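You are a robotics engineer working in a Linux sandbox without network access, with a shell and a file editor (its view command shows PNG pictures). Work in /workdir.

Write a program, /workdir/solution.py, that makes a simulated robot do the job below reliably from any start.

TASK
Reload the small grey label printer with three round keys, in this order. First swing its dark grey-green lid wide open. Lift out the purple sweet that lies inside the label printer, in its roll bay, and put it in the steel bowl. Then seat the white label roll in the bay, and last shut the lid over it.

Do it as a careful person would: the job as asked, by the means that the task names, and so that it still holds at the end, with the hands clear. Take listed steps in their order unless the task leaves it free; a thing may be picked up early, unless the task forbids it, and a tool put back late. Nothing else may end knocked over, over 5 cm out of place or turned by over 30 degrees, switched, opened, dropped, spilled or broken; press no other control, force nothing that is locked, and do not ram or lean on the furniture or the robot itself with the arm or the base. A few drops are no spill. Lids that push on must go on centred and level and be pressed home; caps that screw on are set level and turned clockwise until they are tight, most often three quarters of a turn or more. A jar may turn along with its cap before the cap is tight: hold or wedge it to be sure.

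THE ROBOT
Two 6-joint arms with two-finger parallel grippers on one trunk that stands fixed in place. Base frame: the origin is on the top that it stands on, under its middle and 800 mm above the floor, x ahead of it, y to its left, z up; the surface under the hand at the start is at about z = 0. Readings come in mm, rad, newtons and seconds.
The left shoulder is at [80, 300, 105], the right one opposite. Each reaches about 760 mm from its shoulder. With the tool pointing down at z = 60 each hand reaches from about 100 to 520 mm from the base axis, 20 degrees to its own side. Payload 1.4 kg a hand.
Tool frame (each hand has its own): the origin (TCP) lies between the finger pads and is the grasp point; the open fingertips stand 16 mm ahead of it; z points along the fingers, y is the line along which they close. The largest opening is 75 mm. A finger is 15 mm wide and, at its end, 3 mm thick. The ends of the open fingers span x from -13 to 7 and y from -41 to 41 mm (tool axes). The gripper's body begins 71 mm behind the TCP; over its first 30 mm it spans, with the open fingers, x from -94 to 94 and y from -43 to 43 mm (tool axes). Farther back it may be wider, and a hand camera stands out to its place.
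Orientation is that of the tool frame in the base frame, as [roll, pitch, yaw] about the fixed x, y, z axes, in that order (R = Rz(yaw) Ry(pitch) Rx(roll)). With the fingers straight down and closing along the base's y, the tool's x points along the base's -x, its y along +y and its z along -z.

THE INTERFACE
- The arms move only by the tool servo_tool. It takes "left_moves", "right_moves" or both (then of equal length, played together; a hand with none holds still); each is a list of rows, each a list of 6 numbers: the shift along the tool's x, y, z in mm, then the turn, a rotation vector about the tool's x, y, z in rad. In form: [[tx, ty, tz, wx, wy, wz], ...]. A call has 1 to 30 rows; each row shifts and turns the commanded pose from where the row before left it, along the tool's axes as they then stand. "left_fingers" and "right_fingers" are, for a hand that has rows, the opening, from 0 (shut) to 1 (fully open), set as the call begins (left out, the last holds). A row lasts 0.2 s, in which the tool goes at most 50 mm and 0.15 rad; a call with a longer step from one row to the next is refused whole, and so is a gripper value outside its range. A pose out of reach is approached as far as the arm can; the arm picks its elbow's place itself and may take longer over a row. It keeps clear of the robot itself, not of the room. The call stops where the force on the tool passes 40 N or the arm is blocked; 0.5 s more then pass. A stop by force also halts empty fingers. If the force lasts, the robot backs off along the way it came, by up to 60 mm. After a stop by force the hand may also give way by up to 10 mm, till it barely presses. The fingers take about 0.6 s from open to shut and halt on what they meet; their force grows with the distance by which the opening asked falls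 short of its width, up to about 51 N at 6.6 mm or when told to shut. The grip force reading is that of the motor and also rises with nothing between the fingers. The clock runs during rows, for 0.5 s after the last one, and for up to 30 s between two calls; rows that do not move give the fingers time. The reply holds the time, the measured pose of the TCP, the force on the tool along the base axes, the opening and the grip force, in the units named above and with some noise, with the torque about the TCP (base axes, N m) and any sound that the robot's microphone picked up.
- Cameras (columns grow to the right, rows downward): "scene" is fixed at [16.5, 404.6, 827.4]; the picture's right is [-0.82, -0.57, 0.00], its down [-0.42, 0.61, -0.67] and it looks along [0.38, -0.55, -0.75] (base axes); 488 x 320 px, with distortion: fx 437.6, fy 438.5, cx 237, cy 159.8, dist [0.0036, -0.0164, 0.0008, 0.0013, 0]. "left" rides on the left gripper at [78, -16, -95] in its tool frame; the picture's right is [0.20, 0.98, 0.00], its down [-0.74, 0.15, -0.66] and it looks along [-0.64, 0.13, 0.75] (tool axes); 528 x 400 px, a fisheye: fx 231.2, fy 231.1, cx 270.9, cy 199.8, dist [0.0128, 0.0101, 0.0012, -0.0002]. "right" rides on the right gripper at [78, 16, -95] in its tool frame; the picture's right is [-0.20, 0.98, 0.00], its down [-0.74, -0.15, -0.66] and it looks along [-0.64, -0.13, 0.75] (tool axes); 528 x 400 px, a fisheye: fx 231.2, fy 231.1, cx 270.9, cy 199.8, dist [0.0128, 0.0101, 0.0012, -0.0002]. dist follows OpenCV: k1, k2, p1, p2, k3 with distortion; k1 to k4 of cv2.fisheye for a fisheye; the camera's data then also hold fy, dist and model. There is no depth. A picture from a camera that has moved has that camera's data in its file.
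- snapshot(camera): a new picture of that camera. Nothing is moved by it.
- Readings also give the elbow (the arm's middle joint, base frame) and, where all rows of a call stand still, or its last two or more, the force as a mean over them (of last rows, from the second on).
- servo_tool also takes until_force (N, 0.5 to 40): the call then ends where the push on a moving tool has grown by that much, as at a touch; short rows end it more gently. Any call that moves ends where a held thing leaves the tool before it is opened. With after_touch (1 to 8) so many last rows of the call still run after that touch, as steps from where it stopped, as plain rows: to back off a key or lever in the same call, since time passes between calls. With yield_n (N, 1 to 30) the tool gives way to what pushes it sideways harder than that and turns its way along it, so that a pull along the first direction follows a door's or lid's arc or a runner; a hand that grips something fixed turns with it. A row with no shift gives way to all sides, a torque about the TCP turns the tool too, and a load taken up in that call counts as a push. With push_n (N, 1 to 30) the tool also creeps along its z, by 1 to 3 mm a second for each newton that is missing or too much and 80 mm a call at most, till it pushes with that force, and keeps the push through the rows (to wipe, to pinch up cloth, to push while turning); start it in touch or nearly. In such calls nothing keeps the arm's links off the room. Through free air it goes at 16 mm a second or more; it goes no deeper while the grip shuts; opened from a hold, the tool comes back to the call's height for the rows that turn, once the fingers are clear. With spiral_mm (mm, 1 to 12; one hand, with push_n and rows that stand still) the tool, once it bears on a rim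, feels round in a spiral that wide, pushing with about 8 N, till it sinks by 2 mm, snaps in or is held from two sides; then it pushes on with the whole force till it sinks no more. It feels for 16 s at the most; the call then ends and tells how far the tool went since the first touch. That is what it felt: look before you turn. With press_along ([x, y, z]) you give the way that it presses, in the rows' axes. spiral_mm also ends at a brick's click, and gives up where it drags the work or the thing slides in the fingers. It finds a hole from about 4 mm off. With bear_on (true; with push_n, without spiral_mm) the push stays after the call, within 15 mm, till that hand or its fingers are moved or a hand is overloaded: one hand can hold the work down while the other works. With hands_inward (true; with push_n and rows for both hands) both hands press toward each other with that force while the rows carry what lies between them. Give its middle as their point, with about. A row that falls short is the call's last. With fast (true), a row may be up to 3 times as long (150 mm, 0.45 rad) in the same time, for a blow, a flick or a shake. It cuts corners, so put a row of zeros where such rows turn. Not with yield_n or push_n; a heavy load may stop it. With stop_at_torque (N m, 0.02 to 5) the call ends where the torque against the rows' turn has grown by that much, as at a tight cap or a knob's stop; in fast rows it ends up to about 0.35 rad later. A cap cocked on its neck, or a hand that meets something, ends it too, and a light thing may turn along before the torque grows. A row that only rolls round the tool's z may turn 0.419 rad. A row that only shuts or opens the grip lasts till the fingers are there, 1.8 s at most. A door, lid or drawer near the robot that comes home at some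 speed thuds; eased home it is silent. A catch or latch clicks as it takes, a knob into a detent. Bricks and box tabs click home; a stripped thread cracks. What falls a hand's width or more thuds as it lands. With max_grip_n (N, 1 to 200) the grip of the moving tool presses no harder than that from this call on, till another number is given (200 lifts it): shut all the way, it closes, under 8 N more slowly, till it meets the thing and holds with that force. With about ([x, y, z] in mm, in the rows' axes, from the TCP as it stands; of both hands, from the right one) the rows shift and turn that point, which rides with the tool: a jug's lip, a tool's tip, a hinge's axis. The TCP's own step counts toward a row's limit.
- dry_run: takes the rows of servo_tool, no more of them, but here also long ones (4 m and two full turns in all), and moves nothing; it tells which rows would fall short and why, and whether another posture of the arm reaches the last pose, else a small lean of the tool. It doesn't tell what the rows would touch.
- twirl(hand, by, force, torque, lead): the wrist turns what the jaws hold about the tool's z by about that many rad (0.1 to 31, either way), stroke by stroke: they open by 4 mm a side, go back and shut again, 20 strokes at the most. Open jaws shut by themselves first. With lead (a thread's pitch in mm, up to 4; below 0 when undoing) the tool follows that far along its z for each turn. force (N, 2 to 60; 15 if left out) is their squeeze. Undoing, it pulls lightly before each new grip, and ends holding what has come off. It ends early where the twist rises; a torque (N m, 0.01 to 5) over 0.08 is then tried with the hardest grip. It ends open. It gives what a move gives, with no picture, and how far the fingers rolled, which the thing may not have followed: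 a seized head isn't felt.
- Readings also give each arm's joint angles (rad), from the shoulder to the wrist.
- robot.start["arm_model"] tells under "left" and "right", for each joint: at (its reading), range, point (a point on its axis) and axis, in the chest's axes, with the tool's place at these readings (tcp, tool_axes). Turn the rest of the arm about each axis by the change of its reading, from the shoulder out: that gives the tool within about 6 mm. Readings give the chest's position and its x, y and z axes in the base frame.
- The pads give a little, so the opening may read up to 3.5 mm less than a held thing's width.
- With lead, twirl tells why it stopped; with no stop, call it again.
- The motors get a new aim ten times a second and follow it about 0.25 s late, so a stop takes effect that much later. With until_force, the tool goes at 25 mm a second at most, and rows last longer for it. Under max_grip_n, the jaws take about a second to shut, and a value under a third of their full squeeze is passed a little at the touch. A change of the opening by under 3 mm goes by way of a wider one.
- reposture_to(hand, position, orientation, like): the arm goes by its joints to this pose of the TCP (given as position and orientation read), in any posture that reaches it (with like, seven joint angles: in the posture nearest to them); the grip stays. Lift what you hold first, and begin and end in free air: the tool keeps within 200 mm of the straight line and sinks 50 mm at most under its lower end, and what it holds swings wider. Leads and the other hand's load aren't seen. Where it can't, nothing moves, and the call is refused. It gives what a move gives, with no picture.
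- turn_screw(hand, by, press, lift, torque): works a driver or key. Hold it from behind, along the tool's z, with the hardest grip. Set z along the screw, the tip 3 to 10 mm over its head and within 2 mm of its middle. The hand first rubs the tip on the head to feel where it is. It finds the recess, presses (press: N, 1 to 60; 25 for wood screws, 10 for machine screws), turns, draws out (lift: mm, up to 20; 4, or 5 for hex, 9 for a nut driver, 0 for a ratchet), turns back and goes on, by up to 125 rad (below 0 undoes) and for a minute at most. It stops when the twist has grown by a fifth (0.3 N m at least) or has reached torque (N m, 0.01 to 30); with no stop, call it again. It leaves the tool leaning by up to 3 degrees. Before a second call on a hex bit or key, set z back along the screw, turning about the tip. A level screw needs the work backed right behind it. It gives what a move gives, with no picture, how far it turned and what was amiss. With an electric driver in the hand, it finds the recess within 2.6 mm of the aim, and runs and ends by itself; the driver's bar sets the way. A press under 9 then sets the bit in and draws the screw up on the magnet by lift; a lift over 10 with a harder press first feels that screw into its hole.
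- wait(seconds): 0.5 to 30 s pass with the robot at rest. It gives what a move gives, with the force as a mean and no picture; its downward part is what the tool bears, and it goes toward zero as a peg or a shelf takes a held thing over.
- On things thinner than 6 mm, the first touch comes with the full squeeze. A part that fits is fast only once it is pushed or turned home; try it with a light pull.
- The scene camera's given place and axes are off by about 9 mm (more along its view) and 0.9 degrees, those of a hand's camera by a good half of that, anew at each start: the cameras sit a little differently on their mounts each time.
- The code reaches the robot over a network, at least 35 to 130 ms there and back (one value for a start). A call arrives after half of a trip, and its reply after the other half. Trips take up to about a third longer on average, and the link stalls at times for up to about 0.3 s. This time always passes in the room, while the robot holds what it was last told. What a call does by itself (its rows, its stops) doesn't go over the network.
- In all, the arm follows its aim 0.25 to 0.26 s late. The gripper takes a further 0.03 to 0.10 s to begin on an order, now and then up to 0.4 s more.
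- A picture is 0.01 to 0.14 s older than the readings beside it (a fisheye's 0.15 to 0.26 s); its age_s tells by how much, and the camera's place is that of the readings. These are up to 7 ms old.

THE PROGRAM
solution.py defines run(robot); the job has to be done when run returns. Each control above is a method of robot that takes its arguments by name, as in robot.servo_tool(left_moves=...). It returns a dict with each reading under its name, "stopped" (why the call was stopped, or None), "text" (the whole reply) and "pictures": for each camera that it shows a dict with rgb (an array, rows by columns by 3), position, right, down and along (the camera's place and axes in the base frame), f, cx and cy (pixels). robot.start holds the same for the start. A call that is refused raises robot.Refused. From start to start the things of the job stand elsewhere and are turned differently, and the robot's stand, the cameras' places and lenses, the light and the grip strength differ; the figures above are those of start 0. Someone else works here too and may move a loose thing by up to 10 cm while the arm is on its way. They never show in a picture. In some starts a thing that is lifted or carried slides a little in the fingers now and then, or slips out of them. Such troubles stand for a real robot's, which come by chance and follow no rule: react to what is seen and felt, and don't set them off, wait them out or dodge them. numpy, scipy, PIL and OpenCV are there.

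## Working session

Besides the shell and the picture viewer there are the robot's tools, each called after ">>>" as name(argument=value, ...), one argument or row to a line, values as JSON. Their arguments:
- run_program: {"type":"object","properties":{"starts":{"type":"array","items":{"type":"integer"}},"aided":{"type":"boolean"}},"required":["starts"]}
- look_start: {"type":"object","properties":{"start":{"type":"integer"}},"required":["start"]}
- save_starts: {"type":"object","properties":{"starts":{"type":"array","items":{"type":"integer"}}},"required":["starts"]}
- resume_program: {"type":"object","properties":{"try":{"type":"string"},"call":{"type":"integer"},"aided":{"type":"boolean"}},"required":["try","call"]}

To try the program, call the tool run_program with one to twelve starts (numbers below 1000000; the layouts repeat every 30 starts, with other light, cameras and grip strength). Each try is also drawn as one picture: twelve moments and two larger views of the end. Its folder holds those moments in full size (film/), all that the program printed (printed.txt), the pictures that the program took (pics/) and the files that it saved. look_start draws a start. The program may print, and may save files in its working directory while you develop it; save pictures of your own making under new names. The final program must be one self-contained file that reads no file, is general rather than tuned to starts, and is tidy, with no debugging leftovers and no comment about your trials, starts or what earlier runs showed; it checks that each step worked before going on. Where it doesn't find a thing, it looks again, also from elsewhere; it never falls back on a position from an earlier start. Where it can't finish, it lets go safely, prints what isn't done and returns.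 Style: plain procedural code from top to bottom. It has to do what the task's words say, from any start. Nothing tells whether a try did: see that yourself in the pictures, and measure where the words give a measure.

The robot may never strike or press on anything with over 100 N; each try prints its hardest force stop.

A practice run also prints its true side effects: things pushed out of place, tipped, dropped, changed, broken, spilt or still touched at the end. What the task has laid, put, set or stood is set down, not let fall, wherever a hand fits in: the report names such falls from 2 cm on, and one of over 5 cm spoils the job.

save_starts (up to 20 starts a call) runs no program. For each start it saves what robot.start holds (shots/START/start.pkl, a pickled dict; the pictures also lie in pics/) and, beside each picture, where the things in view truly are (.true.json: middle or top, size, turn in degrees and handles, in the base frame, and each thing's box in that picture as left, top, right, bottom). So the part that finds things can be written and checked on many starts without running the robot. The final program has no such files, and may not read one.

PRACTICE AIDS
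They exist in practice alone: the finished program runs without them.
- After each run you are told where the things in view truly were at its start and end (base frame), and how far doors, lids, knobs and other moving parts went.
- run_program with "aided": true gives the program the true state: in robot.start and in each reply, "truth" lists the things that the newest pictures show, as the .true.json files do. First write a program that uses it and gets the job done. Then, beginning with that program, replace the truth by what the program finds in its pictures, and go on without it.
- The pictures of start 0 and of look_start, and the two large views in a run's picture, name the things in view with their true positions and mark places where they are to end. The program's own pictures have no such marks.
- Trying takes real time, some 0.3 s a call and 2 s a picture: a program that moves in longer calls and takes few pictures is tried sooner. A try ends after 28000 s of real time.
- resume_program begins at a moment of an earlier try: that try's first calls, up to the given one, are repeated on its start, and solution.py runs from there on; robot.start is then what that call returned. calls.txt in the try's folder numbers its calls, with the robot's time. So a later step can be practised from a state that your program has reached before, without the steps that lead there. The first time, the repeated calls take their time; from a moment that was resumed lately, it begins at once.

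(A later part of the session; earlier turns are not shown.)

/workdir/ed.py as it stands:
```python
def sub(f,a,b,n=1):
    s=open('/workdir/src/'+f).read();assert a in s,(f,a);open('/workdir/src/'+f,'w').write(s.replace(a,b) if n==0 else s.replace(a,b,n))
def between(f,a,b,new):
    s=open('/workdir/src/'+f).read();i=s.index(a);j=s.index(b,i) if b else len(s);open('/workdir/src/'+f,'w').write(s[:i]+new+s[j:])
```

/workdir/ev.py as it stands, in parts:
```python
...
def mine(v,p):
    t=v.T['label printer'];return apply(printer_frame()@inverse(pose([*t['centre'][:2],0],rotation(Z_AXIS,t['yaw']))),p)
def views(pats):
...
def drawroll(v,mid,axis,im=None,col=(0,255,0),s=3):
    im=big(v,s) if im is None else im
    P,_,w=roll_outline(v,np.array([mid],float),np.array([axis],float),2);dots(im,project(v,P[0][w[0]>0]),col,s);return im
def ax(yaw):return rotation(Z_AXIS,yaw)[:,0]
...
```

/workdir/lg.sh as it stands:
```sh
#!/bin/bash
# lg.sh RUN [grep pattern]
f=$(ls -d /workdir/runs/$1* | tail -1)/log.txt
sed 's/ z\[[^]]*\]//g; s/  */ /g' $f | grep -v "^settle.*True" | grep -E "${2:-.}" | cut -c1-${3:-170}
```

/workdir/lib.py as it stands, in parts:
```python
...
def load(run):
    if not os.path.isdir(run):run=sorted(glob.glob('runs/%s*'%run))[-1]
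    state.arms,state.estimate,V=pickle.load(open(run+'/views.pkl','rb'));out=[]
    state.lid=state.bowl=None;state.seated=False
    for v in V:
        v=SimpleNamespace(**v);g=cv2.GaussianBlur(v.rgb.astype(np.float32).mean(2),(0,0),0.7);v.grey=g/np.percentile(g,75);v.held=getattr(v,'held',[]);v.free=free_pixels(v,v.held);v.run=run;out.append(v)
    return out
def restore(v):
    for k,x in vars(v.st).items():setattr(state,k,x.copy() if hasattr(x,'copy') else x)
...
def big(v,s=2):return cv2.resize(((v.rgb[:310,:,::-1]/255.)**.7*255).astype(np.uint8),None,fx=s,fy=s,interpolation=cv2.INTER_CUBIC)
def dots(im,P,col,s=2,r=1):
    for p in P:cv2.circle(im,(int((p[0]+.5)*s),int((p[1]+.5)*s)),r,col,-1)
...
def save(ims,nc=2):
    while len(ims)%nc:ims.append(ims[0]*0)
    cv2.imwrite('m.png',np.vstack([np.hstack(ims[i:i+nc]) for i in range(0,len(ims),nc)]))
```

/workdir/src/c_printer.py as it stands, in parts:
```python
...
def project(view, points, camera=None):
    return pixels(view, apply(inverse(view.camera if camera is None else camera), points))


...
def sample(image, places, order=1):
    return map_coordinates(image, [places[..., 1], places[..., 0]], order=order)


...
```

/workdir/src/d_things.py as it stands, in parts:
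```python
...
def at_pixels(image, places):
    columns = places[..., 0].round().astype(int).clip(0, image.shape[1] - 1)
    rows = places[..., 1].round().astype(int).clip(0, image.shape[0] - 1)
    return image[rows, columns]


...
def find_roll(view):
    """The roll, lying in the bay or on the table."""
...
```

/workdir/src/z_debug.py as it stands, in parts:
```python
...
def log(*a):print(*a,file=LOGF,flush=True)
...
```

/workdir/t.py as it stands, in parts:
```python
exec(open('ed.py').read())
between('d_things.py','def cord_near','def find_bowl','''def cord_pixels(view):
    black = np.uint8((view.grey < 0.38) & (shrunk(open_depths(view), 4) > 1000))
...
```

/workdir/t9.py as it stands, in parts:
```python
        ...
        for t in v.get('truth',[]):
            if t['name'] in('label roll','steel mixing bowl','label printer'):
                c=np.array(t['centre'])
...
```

```bash
cd /workdir && export OMP_NUM_THREADS=1 && ./lg.sh 022_start131 "." 190 | sed -n '76,100p' | grep -v "^settle\|see_printer"; cat > t10.py <<'E'
exec(open('lib.py').read())
V=load('022_start131');ims=[]
for n in (4,6,7,8,12,13):
    v=V[n];restore(v);im=big(v,1.25)
    b=[t for t in v.truth if t['name']=='steel mixing bowl']
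    if b:
        a=np.linspace(0,6.28,40);c=np.array([*b[0]['centre'][:2],79])+95*np.c_[np.cos(a),np.sin(a),0*a];dots(im,project(v,c),(0,0,255),1.25)
    cv2.putText(im,str(n),(10,30),0,1,(0,255,0),2);ims.append(im)
save(ims,3)
E
python3 t10.py
```

```text
travel left P[275.5 3.9 158.1] -> True t130.7 e[-1.6 3.6 -2.9 -0. 0.2 -0.4] F[-1. 2. -1.] w74.9/0 
 view 19 left ['move_sweet', 'locate_sweet', 'sightings'] t 130.7 lid true 103.2
find_sweet -> middle=[305. -20.7 49. ] yaw=1.2 TRUE [305.4 -20.2 49. ] -90.0 
set_fingers left 32 -> True t132.2 e[-1. 2. -2.1 -0.4 0.2 -0.2] F[-2. 2. -2.] w32.3/0 
travel left P[269.4 -11.9 122.9] [2 P[295. -13.6 56.9]] 40 -> True t140.3 e[-1.2 0.9 -0.6 0.2 0.4 -0.4] F[ 2. -2. 2.] w32.3/0 
go_to_best -> [2 P[299.2 -19.2 59.9]] (5.6s)
 view 20 left ['run', 'move_sweet', 'approach'] t 140.3 lid true 103.2
find_sweet -> middle=[303.1 -20.8 49. ] yaw=0.4 TRUE [304.3 -21.1 49. ] -90.0 
slide left [2 P[285.4 -16.1 85.1]] -> True t142.2 e[-1.9 -0.4 0.4 0.1 -0.2 0.3] F[-0. 0. 2.] w32.3/0 
slide left [1 P[285.4 -16.1 85.1]] -> True t142.9 e[ 0.3 0.1 -0.8 0. -0. 0.2] F[-2. 2. -1.] w32.3/0 
slide left [1 P[297.3 -19.2 59.9]] 8 -> True t144.3 e[ 1.4 1.6 0.5 -0.2 -0.1 0.1] F[-0. 1. 2.] w32.3/0 
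slide left [1 P[297.3 -19.2 59.9]] -> True t145.1 e[-0.4 0.4 -0.4 -0.1 0. -0.1] F[-2. 4. 3.] w32.2/0 
set_fingers left 0 18 -> True t148.2 e[ 0.5 -1.7 -0.2 -0.3 -0.1 -0.1] F[-1. 0. 1.] w11.5/19 
set_fingers left 32.3 -> True t149.4 e[ 1.1 3.4 -0.3 1.1 -0.2 0.1] F[0. 2. 5.] w32.5/0 
slide left [1 P[267.6 -11.5 122.9]] -> True t150.9 e[ 1.3 -1.2 -3.8 -0.1 0.3 -0.5] F[ 2. -2. -0.] w32.5/0 
pick_up -> None 
set_fingers left 75 -> True t152.1 e[ 1.1 -0.7 -3.1 -0.1 0.4 -0.4] F[ 1. -1. 0.] w74.6/0 
travel left P[274.4 3. 158.1] -> True t154.2 e[ 0.4 -0.1 0.6 -0.1 -0.2 0.3] F[-3. 3. -3.] w74.6/0 
 view 21 left ['move_sweet', 'locate_sweet', 'sightings'] t 154.2 lid true 103.6
find_sweet -> middle=[312. -14. 49.] yaw=172.6 TRUE [310.3 -14. 49. ] -98.0 
set_fingers left 32 -> True t155.6 e[ 0.1 0.4 -0.5 0. -0.2 0.2] F[-1. 1. -2.] w32.2/0 
travel left P[278. -0.1 122.9] [2 P[302.1 -6.3 56.9]] 40 -> True t163.2 e[-1.3 0.9 -3.1 0.2 0.4 -0.5] F[ 2. -2. 1.] w32.2/0 
go_to_best -> [2 P[306.4 -11.8 59.9]] (5.4s)
 view 22 left ['run', 'move_sweet', 'approach'] t 163.2 lid true 103.6
```

View /workdir/m.png

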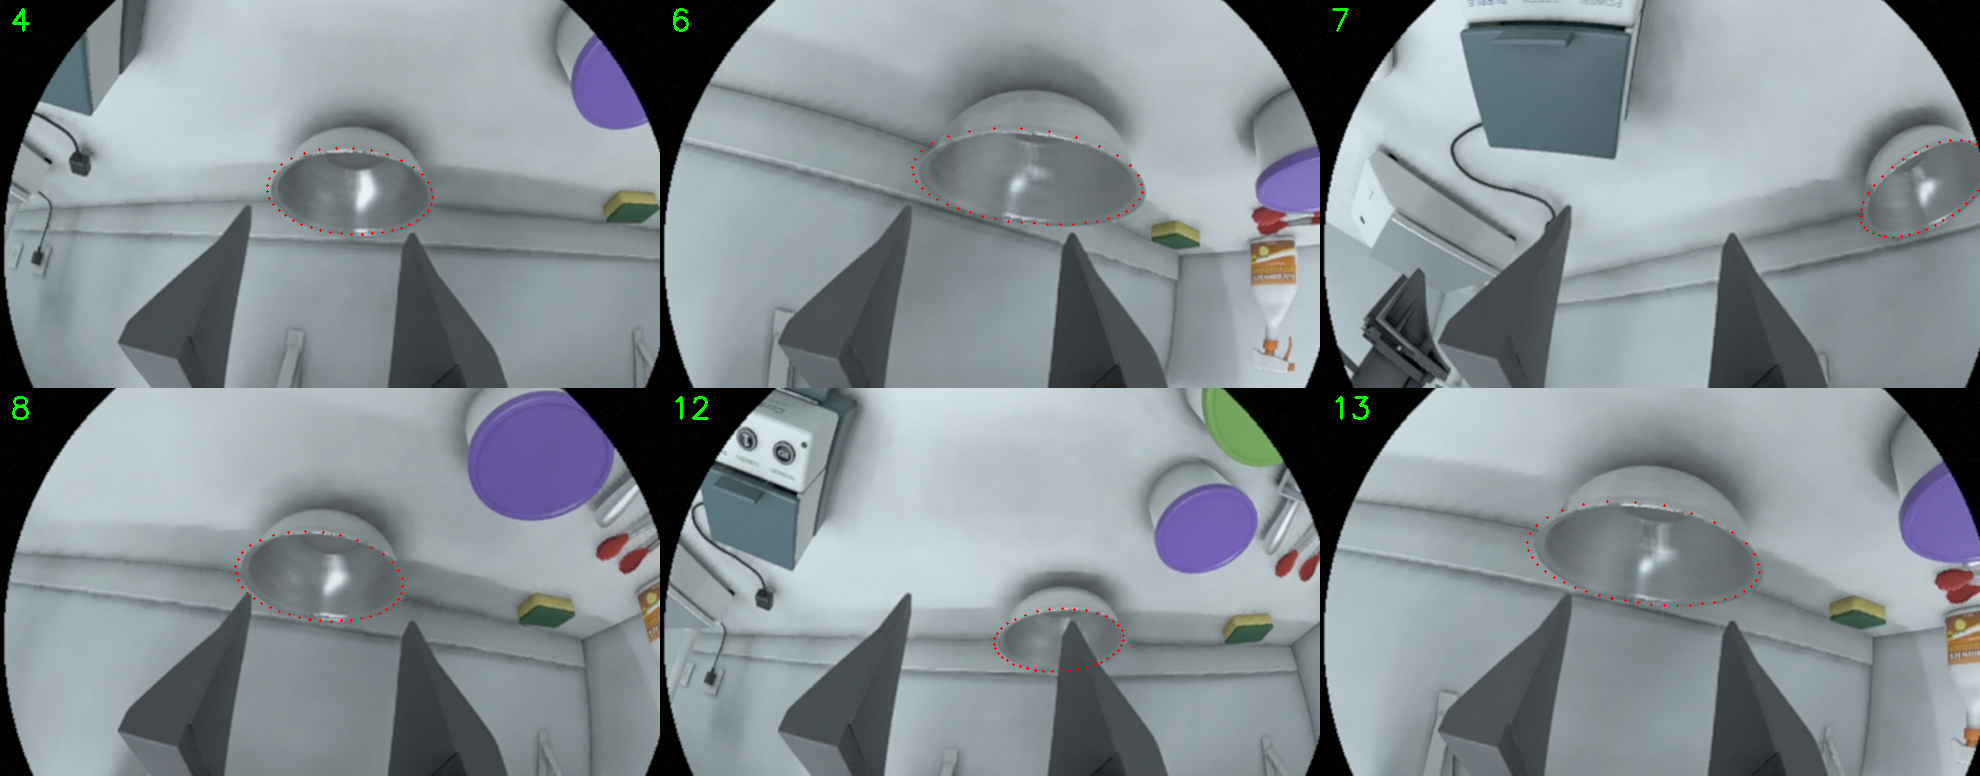

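```bash
cd /workdir && export OMP_NUM_THREADS=1 && cat ev.py && cat > t11.py <<'E'
import glob,re,numpy as np
S={}
for f in sorted(glob.glob('runs/02*/log.txt')+glob.glob('runs/01[56]*/log.txt')):
    by=None
    for l in open(f):
        m=re.match(r"\s+view (\d+) (\w+) \[(.*)\]",l)
        if m:by=m.group(3).split(', ')[-1].strip("'");n=m.group(1)
        m=re.match(r"(find_roll|find_bowl) -> (None|middle=\[(.*?)\].* s([\d.]+))\s*(TRUE \[(.*?)\])?",l)
        if m and m.group(6):
            t=np.array(m.group(6).split(),float)
            if m.group(2)=='None':S.setdefault((m.group(1),by,'none'),[]).append(f[5:8]+'/'+f.split('start')[1].split('/')[0]+':'+n);continue
            p=np.array(m.group(3).split(),float);e=np.linalg.norm((p-t)[:2])
            S.setdefault((m.group(1),by,'ok' if e<25 else 'bad'),[]).append((float(m.group(4)),round(e,1)) if e<25 else (f[5:8]+'/'+f.split('start')[1].split('/')[0]+':'+n,float(m.group(4))))
for k in sorted(S):
    if k[2]=='ok':a=np.array(S[k]);print(k,len(a),'score',np.percentile(a[:,0],(0,10,50)),'err',np.percentile(a[:,1],(50,90,100)))
    else:print(k,S[k])
E
python3 t11.py
cat > t12.py <<'E'
exec(open('lib.py').read())
V=load('022_start131')
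for n in (4,6,7,8,12,13):
    v=V[n];restore(v);b=[t for t in v.truth if t['name']=='steel mixing bowl'][0];c=np.array([*b['centre'][:2],79])
    angles = np.linspace(0, 2 * np.pi, 60, endpoint=False);circle = np.c_[np.cos(angles), np.sin(angles), 0 * angles]
    def tone(middle, radii):
        places = project(v, middle + np.vstack([circle * radius for radius in radii]))
        places = places[at_pixels(v.free, places) > 0]
        return np.median(sample(v.grey, places)) if len(places) else np.nan
    print(n,tone(c,(30,50,70))/tone(c,(110,125)),tone(c,(30,50,70)))
E
python3 t12.py
```

```text
exec(open('lib.py').read())
def mine(v,p):
    t=v.T['label printer'];return apply(printer_frame()@inverse(pose([*t['centre'][:2],0],rotation(Z_AXIS,t['yaw']))),p)
def views(pats):
    for run in sorted(sum([glob.glob('runs/%s*'%p) for p in pats],[])):
        if not os.path.exists(run+'/views.pkl'):continue
        V=load(run);T={}
        for v in V:
            for t in v.truth:T[t['name']]=t
            v.T=dict(T)
        for v in V:
            if v.st.lid is None:continue
            restore(v);v.name=run[5:].replace('_start','/')+':%d'%v.n
            if not hasattr(v,'fit'):locate(v)
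            yield v
def drawroll(v,mid,axis,im=None,col=(0,255,0),s=3):
    im=big(v,s) if im is None else im
    P,_,w=roll_outline(v,np.array([mid],float),np.array([axis],float),2);dots(im,project(v,P[0][w[0]>0]),col,s);return im
def ax(yaw):return rotation(Z_AXIS,yaw)[:,0]
def cut(im,p,s=3,w=150,h=130):return cv2.getRectSubPix(im,(w*s,h*s),(float(p[0]*s),float(p[1]*s)))
('find_bowl', 'confirmed', 'ok') 32 score [0.34  0.351 0.415] err [ 4.25  8.7  11.9 ]
('find_bowl', 'put_in_bowl', 'ok') 29 score [0.35  0.396 0.42 ] err [4.6  7.04 7.6 ]
('find_bowl', 'sightings', 'none') ['022/131:7', '022/131:8', '022/131:9', '022/131:10', '022/131:11']
('find_bowl', 'sightings', 'ok') 31 score [0.31 0.33 0.4 ] err [ 8.3 13.2 15.9]
('find_roll', 'approach', 'bad') [('020/105:21', 0.48), ('020/105:24', 0.32), ('020/105:27', 0.28), ('020/105:33', 0.34), ('020/105:36', 0.32), ('020/105:39', 0.32), ('020/105:42', 0.31), ('020/105:46', 0.38), ('020/105:49', 0.36)]
('find_roll', 'approach', 'ok') 46 score [0.42 0.45 0.55] err [2.15 5.3  8.7 ]
('find_roll', 'confirmed', 'bad') [('020/105:19', 0.48), ('020/105:20', 0.53), ('020/105:23', 0.5), ('020/105:26', 0.53), ('020/105:29', 0.4), ('020/105:30', 0.22), ('020/105:32', 0.5), ('020/105:35', 0.52), ('020/105:38', 0.53), ('020/105:41', 0.53), ('020/105:44', 0.4), ('020/105:45', 0.5), ('020/105:48', 0.49), ('020/105:51', 0.53), ('022/128:16', 0.31), ('022/128:17', 0.33), ('022/142:16', 0.36)]
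('find_roll', 'confirmed', 'ok') 47 score [0.35  0.466 0.56 ] err [2.8  4.44 7.2 ]
('find_roll', 'seat_roll', 'ok') 29 score [0.55  0.678 0.75 ] err [1.4  2.34 3.3 ]
('find_roll', 'sightings', 'bad') [('020/105:18', 0.48), ('020/105:22', 0.42), ('020/105:25', 0.43), ('020/105:28', 0.35), ('020/105:31', 0.36), ('020/105:34', 0.41), ('020/105:37', 0.45), ('020/105:40', 0.43), ('020/105:43', 0.36), ('020/105:47', 0.44), ('020/105:50', 0.41), ('022/128:15', 0.27), ('022/142:15', 0.31)]
('find_roll', 'sightings', 'ok') 46 score [0.25  0.325 0.495] err [2.8 4.9 7.8]
4 0.77713424 0.57912457
6 0.814088 0.62086123
7 0.929318 0.55409175
8 0.9338479 0.60969126
12 0.80678725 0.5657457
13 0.8347909 0.6577809
```

```bash
cd /workdir && export OMP_NUM_THREADS=1 && ./lg.sh 022_start128 "find_roll" 120 | head -8; cat > t13.py <<'E'
exec(open('ev.py').read())
ims=[]
for v in views(['022_start128','022_start142']):
    if v.n in (15,16,17) :
        r=find_roll(v);im=big(v,1.25)
        if r is not None:drawroll(v,r.middle,ax(r.yaw),im,s=1.25)
        cv2.putText(im,v.name+(' %.2f'%r.score if r else ''),(10,30),0,.8,(0,0,255),2);ims.append(im)
save(ims,3)
E
python3 t13.py; grep -h -A1 "'locate_roll', 'confirmed'\]" runs/02[012]*/log.txt runs/01[56]*/log.txt | grep -o "s0\.[0-4][0-9] TRUE[^(]*" | sort | head -20
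```

```text
find_roll -> middle=[ 296.2 -403. 21.3] yaw=158.0 s0.27 TRUE [ 54.3 -110. 21. ] -21.0 (5.5s)
find_roll -> middle=[ 200. -497. 21.3] yaw=89.2 s0.31 TRUE [ 54.3 -110. 21. ] -21.0 (6.8s)
find_roll -> middle=[ 385.8 -395.3 21.3] yaw=0.0 s0.33 TRUE [ 54.3 -110. 21. ] -21.0 (6.5s)
find_roll -> middle=[ 54.9 -109.8 21.3] yaw=160.0 s0.62 TRUE [ 54.3 -110. 21. ] -21.0 (5.5s)
find_roll -> middle=[ 54.5 -112.1 21.3] yaw=156.8 s0.59 TRUE [ 54.3 -110. 21. ] -21.0 (6.4s)
find_roll -> middle=[ 54.4 -109.9 21.3] yaw=160.0 s0.48 TRUE [ 54.3 -110. 21. ] -21.0 (6.1s)
find_roll -> middle=[306. -19.9 61.3] yaw=50.0 s0.69 TRUE [305.2 -21.4 61. ] -131.0 (1.9s)
s0.22 TRUE [ 282.8 -207.9   22. ] -125.0 
s0.31 TRUE [  54.3 -110.    21. ] -21.0 
s0.33 TRUE [  54.3 -110.    21. ] -21.0 
s0.35 TRUE [367.  -99.2  21. ] 164.0 
s0.35 TRUE [371.5 -96.8  21. ] 166.0 
s0.36 TRUE [  65.4 -134.2   21. ] -89.0 
s0.37 TRUE [  65.4 -134.2   21. ] -89.0 
s0.40 TRUE [ 282.8 -207.9   22. ] -125.0 
s0.40 TRUE [ 282.8 -207.9   22. ] -125.0 
s0.41 TRUE [ 304.8 -120.5   22. ] 164.0 
s0.46 TRUE [ 315.  -184.7   21. ] 40.0 
s0.47 TRUE [ 306.3 -120.2   22. ] 164.0 
s0.48 TRUE [ 313.3 -212.8   22. ] -81.0 
s0.49 TRUE [ 282.8 -207.9   22. ] -125.0 
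s0.49 TRUE [ 315.5 -184.9   21. ] 40.0 
```

View /workdir/m.png

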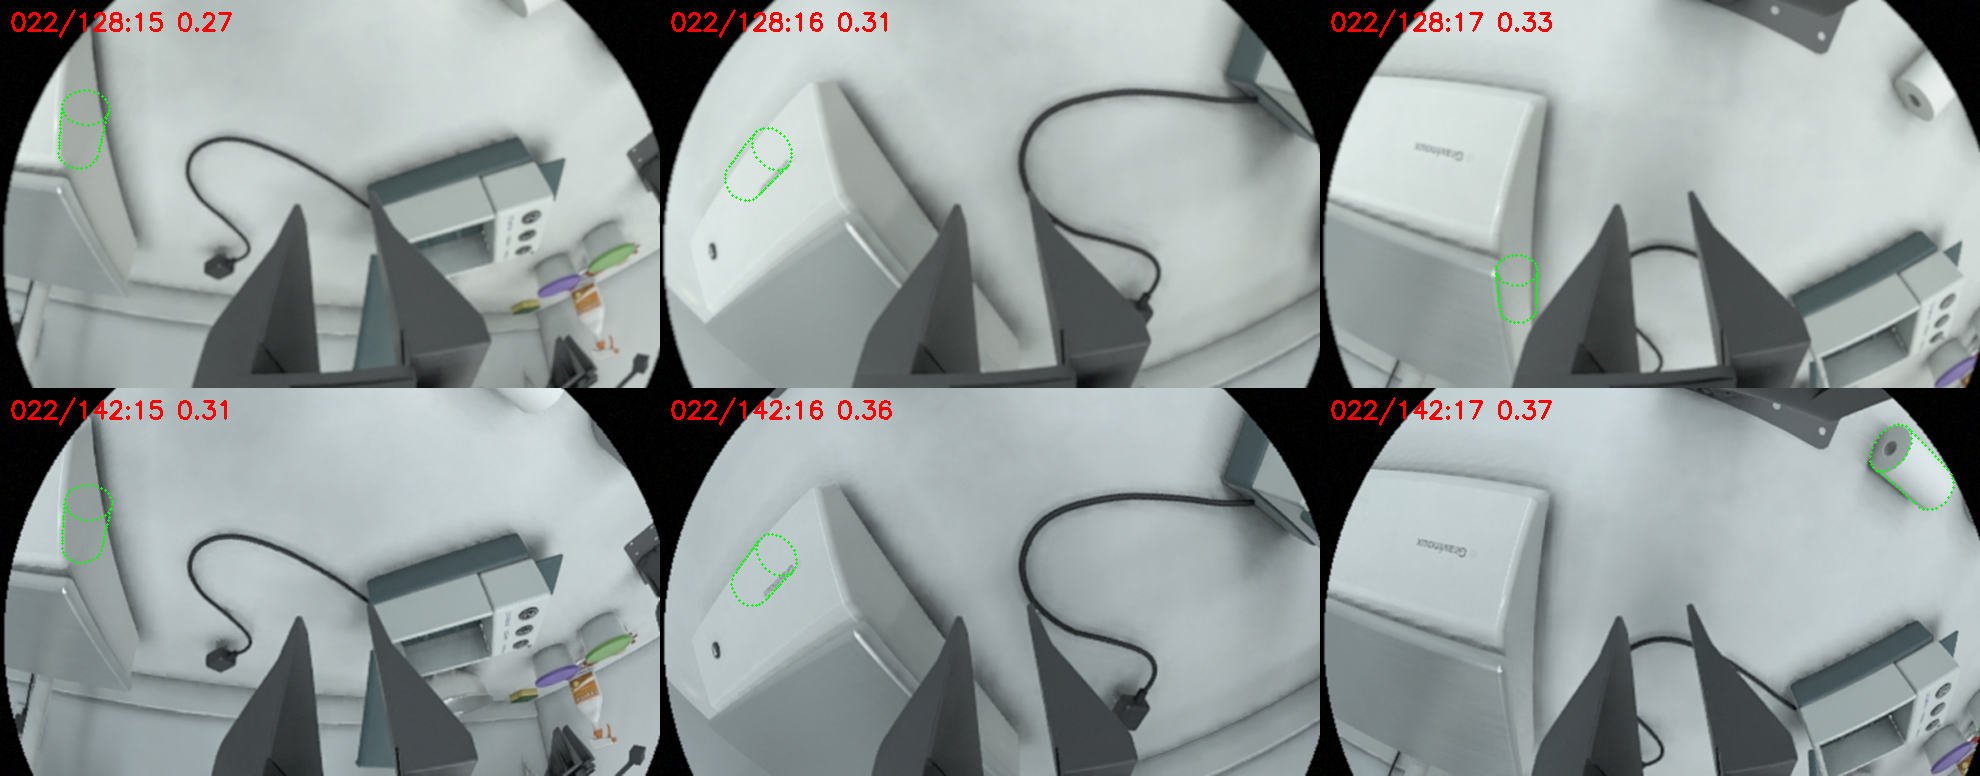

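```bash
cd /workdir && export OMP_NUM_THREADS=1 && python3 - <<'E'
import json,glob
for s in range(30):
    T={}
    for f in glob.glob('shots/%d/pics/*.true.json'%s)+glob.glob('shots/%d/*.true.json'%s):
        j=json.load(open(f))
        for t in (j if isinstance(j,list) else j.get('things',[])):T[t['name']]=t
    print(s,*[(k[-4:],[int(x) for x in T[k]['centre'][:2]]) for k in('label roll','steel mixing bowl','label printer') if k in T],end=' | ' if s%2==0 else '\n')
E
python3 - <<'E'
exec(open('ed.py').read())
sub('d_things.py','''    def tone(middle, radii):
        places = project(view, middle + np.vstack([circle * radius for radius in radii]))
        places = places[at_pixels(view.free, places) > 0]
        return np.median(sample(view.grey, places)) if len(places) else np.nan

    def dull(middle):
        return tone(middle, (30, 50, 70)) < 0.89 * tone(middle, (110, 125))
''','''    def tone(middle, radii, percentile):
        places = project(view, middle + np.vstack([circle * radius for radius in radii]))
        places = places[at_pixels(view.free, places) > 0]
        return np.percentile(sample(view.grey, places), percentile) if len(places) else np.nan

    def dull(middle):
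        return tone(middle, (30, 50, 70), 50) < 0.86 * tone(middle, (110, 125, 150), 80)
''')
E
cat > t14.py <<'E'
exec(open('ev.py').read())
R=[]
angles = np.linspace(0, 2 * np.pi, 60, endpoint=False);circle = np.c_[np.cos(angles), np.sin(angles), 0 * angles]
for v in views(['015','016','02']):
    if not any('bowl' in b for b in v.by) or 'steel mixing bowl' not in v.T:continue
    c=mine(v,v.T['steel mixing bowl']['centre']);c[2]=79
    if np.linalg.norm(project(v,c)-v.centre)>200:continue
    def tone(middle, radii,p):
        places = project(v, middle + np.vstack([circle * radius for radius in radii]))
        places = places[at_pixels(v.free, places) > 0]
        return np.percentile(sample(v.grey, places),p) if len(places) else np.nan
    R.append((tone(c,(30,50,70),50)/tone(c,(110,125),50),tone(c,(30,50,70),50)/tone(c,(110,125,150),80)))
np.set_printoptions(precision=2);print(len(R),np.nanpercentile(R,(0,50,90,97,100),axis=0))
E
python3 t14.py
```

```text
0 ('roll', [245, -178]) ('bowl', [540, 159]) ('nter', [267, 11]) | 1 ('roll', [294, -320]) ('bowl', [528, 188]) ('nter', [267, -39])
2 ('roll', [260, -171]) ('bowl', [437, 298]) ('nter', [267, 61]) | 3 ('roll', [215, -158]) ('bowl', [549, 216]) ('nter', [267, 11])
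4 ('roll', [82, -97]) ('bowl', [558, 122]) ('nter', [267, 11]) | 5 ('roll', [168, -174]) ('bowl', [545, 246]) ('nter', [267, 61])
6 ('roll', [227, -110]) ('bowl', [583, 284]) ('nter', [267, 61]) | 7 ('roll', [215, -103]) ('bowl', [542, 182]) ('nter', [267, 61])
8 ('roll', [55, -110]) ('bowl', [524, 124]) ('nter', [267, 11]) | 9 ('roll', [256, -292]) ('bowl', [558, 229]) ('nter', [267, 11])
10 ('roll', [241, -216]) ('bowl', [546, 269]) ('nter', [267, 11]) | 11 ('roll', [136, -190]) ('bowl', [578, 203]) ('nter', [267, 11])
12 ('roll', [185, -202]) ('bowl', [509, 197]) ('nter', [267, 61]) | 13 ('roll', [137, -159]) ('bowl', [567, 232]) ('nter', [267, 11])
14 ('roll', [311, -209]) ('bowl', [427, 256]) ('nter', [267, 11]) | 15 ('roll', [296, -187]) ('bowl', [562, 164]) ('nter', [267, 11])
16 ('roll', [215, -354]) ('bowl', [529, 100]) ('nter', [267, -89]) | 17 ('roll', [285, -224]) ('bowl', [531, 270]) ('nter', [267, 61])
18 ('roll', [317, -184]) ('bowl', [526, 263]) ('nter', [267, 61]) | 19 ('roll', [218, -353]) ('bowl', [561, 90]) ('nter', [267, -89])
20 ('roll', [229, -319]) ('bowl', [440, 200]) ('nter', [267, 11]) | 21 ('roll', [204, -236]) ('bowl', [560, 237]) ('nter', [267, 61])
22 ('roll', [65, -133]) ('bowl', [546, 231]) ('nter', [267, 11]) | 23 ('roll', [276, -299]) ('bowl', [561, 174]) ('nter', [267, -39])
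24 ('roll', [212, -194]) ('bowl', [516, 119]) ('nter', [267, 11]) | 25 ('roll', [232, -158]) ('bowl', [440, 200]) ('nter', [267, 11])
26 ('roll', [228, -313]) ('bowl', [583, 226]) ('nter', [267, 11]) | 27 ('roll', [180, -221]) ('bowl', [535, 94]) ('nter', [267, 11])
28 ('roll', [273, -183]) ('bowl', [544, 168]) ('nter', [267, 11]) | 29 ('roll', [309, -120]) ('bowl', [440, 250]) ('nter', [267, 61])
94 [[0.52 0.44]
 [0.62 0.5 ]
 [0.79 0.61]
 [0.82 0.65]
 [0.93 0.69]]
```

```bash
cd /workdir && for r in 016_start91 016_start106 016_start109 022_start140 016_start99; do ./lg.sh $r "find_roll" 110 | head -3; done; ./lg.sh 022_start140 "find_roll|pick_up|False" 150 | tail -n +3 | head -20
```

```text
find_roll -> middle=[ 295.7 -323.3 21.3] yaw=124.8 s0.55 TRUE [ 293.5 -322.3 21. ] -55.0 (4.3s)
find_roll -> middle=[ 291.9 -322.9 21.3] yaw=125.2 s0.59 TRUE [ 293.5 -322.3 21. ] -55.0 (4.9s)
find_roll -> middle=[ 295.3 -322.2 21.3] yaw=125.6 s0.48 TRUE [ 293.5 -322.3 21. ] -55.0 (5.4s)
find_roll -> middle=[ 214.6 -358.3 21.3] yaw=30.0 s0.40 TRUE [ 208.9 -355.5 21. ] 28.0 (3.6s)
find_roll -> middle=[ 212.4 -361.8 21.3] yaw=26.8 s0.51 TRUE [ 208.9 -355.5 21. ] 28.0 (4.6s)
find_roll -> middle=[ 214.9 -361.8 21.3] yaw=26.8 s0.47 TRUE [ 208.9 -355.5 21. ] 28.0 (4.8s)
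find_roll -> middle=[ 218.6 -354.7 21.3] yaw=45.2 s0.55 TRUE [ 214.2 -353. 21. ] 46.0 (4.2s)
find_roll -> middle=[ 216. -357.1 21.3] yaw=44.0 s0.56 TRUE [ 214.2 -353. 21. ] 46.0 (5.4s)
find_roll -> middle=[ 219.2 -358.4 21.3] yaw=45.2 s0.55 TRUE [ 214.2 -353. 21. ] 46.0 (5.5s)
find_roll -> middle=[ 228.7 -321.7 21.3] yaw=102.8 s0.61 TRUE [ 227.8 -320.6 21. ] 102.0 (5.5s)
find_roll -> middle=[ 226.6 -322. 21.3] yaw=102.0 s0.57 TRUE [ 227.8 -320.6 21. ] 102.0 (6.3s)
find_roll -> middle=[ 212.6 -243.3 21.3] yaw=102.0 s0.57 TRUE [ 212.9 -240.6 22. ] 102.0 (6.0s)
find_roll -> middle=[ 257.5 -294.7 21.3] yaw=136.4 s0.44 TRUE [ 253.9 -292.6 21. ] -42.0 (4.6s)
find_roll -> middle=[ 253.6 -296. 21.3] yaw=138.8 s0.60 TRUE [ 253.9 -292.6 21. ] -42.0 (6.2s)
find_roll -> middle=[ 257.2 -296.5 21.3] yaw=138.8 s0.54 TRUE [ 253.9 -292.6 21. ] -42.0 (5.4s)
find_roll -> middle=[ 226.6 -322. 21.3] yaw=102.0 s0.57 TRUE [ 227.8 -320.6 21. ] 102.0 (6.3s)
under_cord -> False 
find_roll -> middle=[ 212.6 -243.3 21.3] yaw=102.0 s0.57 TRUE [ 212.9 -240.6 22. ] 102.0 (6.0s)
under_cord -> False 
find_roll -> middle=[ 210.1 -242.6 21.3] yaw=104.4 s0.40 TRUE [ 213.6 -240.1 22. ] 102.0 (5.8s)
find_roll -> middle=[ 210.9 -241.9 21.3] yaw=104.4 s0.57 TRUE [ 213.6 -240.1 22. ] 102.0 (6.2s)
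under_cord -> False 
find_roll -> middle=[ 212.7 -242.1 21.3] yaw=102.0 s0.63 TRUE [ 213.6 -240.1 22. ] 102.0 (5.7s)
under_cord -> False 
pick_up -> P[0.1 0. 5.8] 
find_roll -> middle=[305.1 -19. 61.3] yaw=49.2 s0.69 TRUE [304.8 -20.4 61. ] -131.0 (1.7s)
```

```bash
cd /workdir && for d in runs/01[567]* runs/02*; do echo -n "${d#runs/}: "; sed -n '/set_fingers left 0 18/,/set_fingers left [34][0-9]/p' $d/log.txt | grep -o " w[0-9.]*/[0-9]*" | tr -d 'w\n' | cut -c1-150; echo; done | grep -v '^$'
```

```text
015_start74:  23.1/14 23.1/15 23.1/15 23.1/15 23.1/15 23.1/15 23.1/15 39.9/0
015_start75:  23.6/17 23.6/17 23.6/16 23.6/16 23.6/16 23.6/16 23.3/17 40.1/0
015_start78:  23.1/16 23.1/15 23.1/15 23.1/14 23.1/15 23.1/15 23.1/15 40.1/0
015_start89:  23.5/16 23.4/16 23.4/16 23.4/16 23.4/16 23.4/16 23.4/17 40.5/0
016_start103:  23.4/15 23.4/15 23.3/14 23.3/14 23.3/14 23.3/14 23.3/15 40.3/0
016_start106:  23.2/16 23.2/16 23.2/17 23.2/17 23.2/16 23.2/16 23.2/16 40.4/0
016_start107:  23.3/17 23.3/16 23.3/16 23.2/16 23.2/16 23.2/16 23.2/15 39.9/0
016_start109:  23.5/16 23.5/17 23.5/17 23.5/17 23.5/17 23.5/17 23.5/17 40.5/0
016_start90:  23.2/14 23.2/14 12.8/0 0.1/40 74.8/0 74.8/0 74.8/0 74.8/0 30.1/0 30.1/0 61.7/0 61.7/0 61.7/0 61.7/0 61.7/0 61.7/0 61.7/0 61.7/0 61.7/0 42.3/22 42.3/2
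016_start91:  23.2/14 23.2/15 23.2/16 23.2/15 23.2/15 23.2/15 23.2/14 40.1/0
016_start94:  23.1/17 23.1/17 6.9/0 0.0/5 74.8/0 74.8/0 34.1/0 23.1/16 23.1/16 23.1/15 23.1/15 23.1/15 23.0/15 23.0/15 23.0/15 40.3/0
016_start99:  23.5/14 23.5/14 23.5/14 23.5/15 23.5/14 23.5/14 23.5/15 40.3/0
017_start90:  23.5/15 23.5/15 23.4/15 23.4/14 23.4/15 23.4/15 23.4/15 40.2/0
017_start94:  23.2/16 23.2/16 23.1/16 23.1/15 23.1/16 23.1/16 23.1/15 40.2/0
020_start104:  23.3/17 23.3/16 23.3/17 23.3/17 23.0/16 23.0/17 23.0/17 23.0/16 40.5/0
020_start105:  23.6/15 23.6/14 23.6/15 23.6/14 23.6/14 23.6/14 23.6/15 40.1/0
020_start108:  23.3/16 23.3/16 23.3/16 23.3/16 23.3/16 23.3/16 23.3/16 23.3/16 23.3/16 40.4/0
020_start119:  22.9/14 22.9/14 22.9/14 22.9/14 22.9/14 22.9/14 22.9/14 40.2/0
021_start122:  23.4/15 23.4/15 23.4/15 23.4/15 23.4/15 23.4/15 23.4/15 23.4/15 23.4/15 40.3/0
021_start123:  23.5/16 23.5/16 23.5/15 23.5/16 23.5/15 23.5/15 23.5/15 39.1/0
021_start125:  23.7/14 23.7/15 23.2/15 23.2/15 23.2/15 23.2/15 23.2/15 40.8/0
021_start127:  23.3/14 23.3/15 23.3/14 23.3/15 23.3/14 23.3/14 23.3/15 40.4/0
021_start134:  23.2/15 23.2/15 23.2/14 23.2/15 23.2/15 23.2/15 40.3/0
021_start135:  23.3/14 23.3/15 23.3/15 23.3/14 23.3/15 23.3/15 23.3/14 40.4/0
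022_start126:  23.2/15 23.2/15 23.2/15 23.2/15 23.2/15 23.2/15 23.2/14 40.3/0
022_start128:  23.4/15 23.4/15 23.4/15 23.4/16 23.4/15 23.4/15 23.4/15 40.7/0
022_start130:  23.5/15 23.5/15 23.5/14 23.5/14 23.5/15 23.5/15 23.5/14 40.4/0
022_start131:  11.5/19 32.5/0 23.2/15 23.2/15 23.2/15 23.2/15 23.2/15 23.2/15 23.2/15 40.3/0
022_start132:  23.5/16 23.5/16 23.0/16 23.0/16 23.0/16 23.0/16 23.0/16 40.1/0
022_start140:  23.2/16 23.2/16 23.2/16 23.2/17 23.2/17 23.2/17 23.2/16 40.1/0
022_start141:  23.2/15 23.2/16 23.2/15 23.2/16 23.2/15 23.2/15 23.2/16 40.0/0
022_start142:  23.3/17 23.3/17 23.3/17 23.3/17 23.3/17 23.3/17 23.3/17 23.3/17 40.4/0
```

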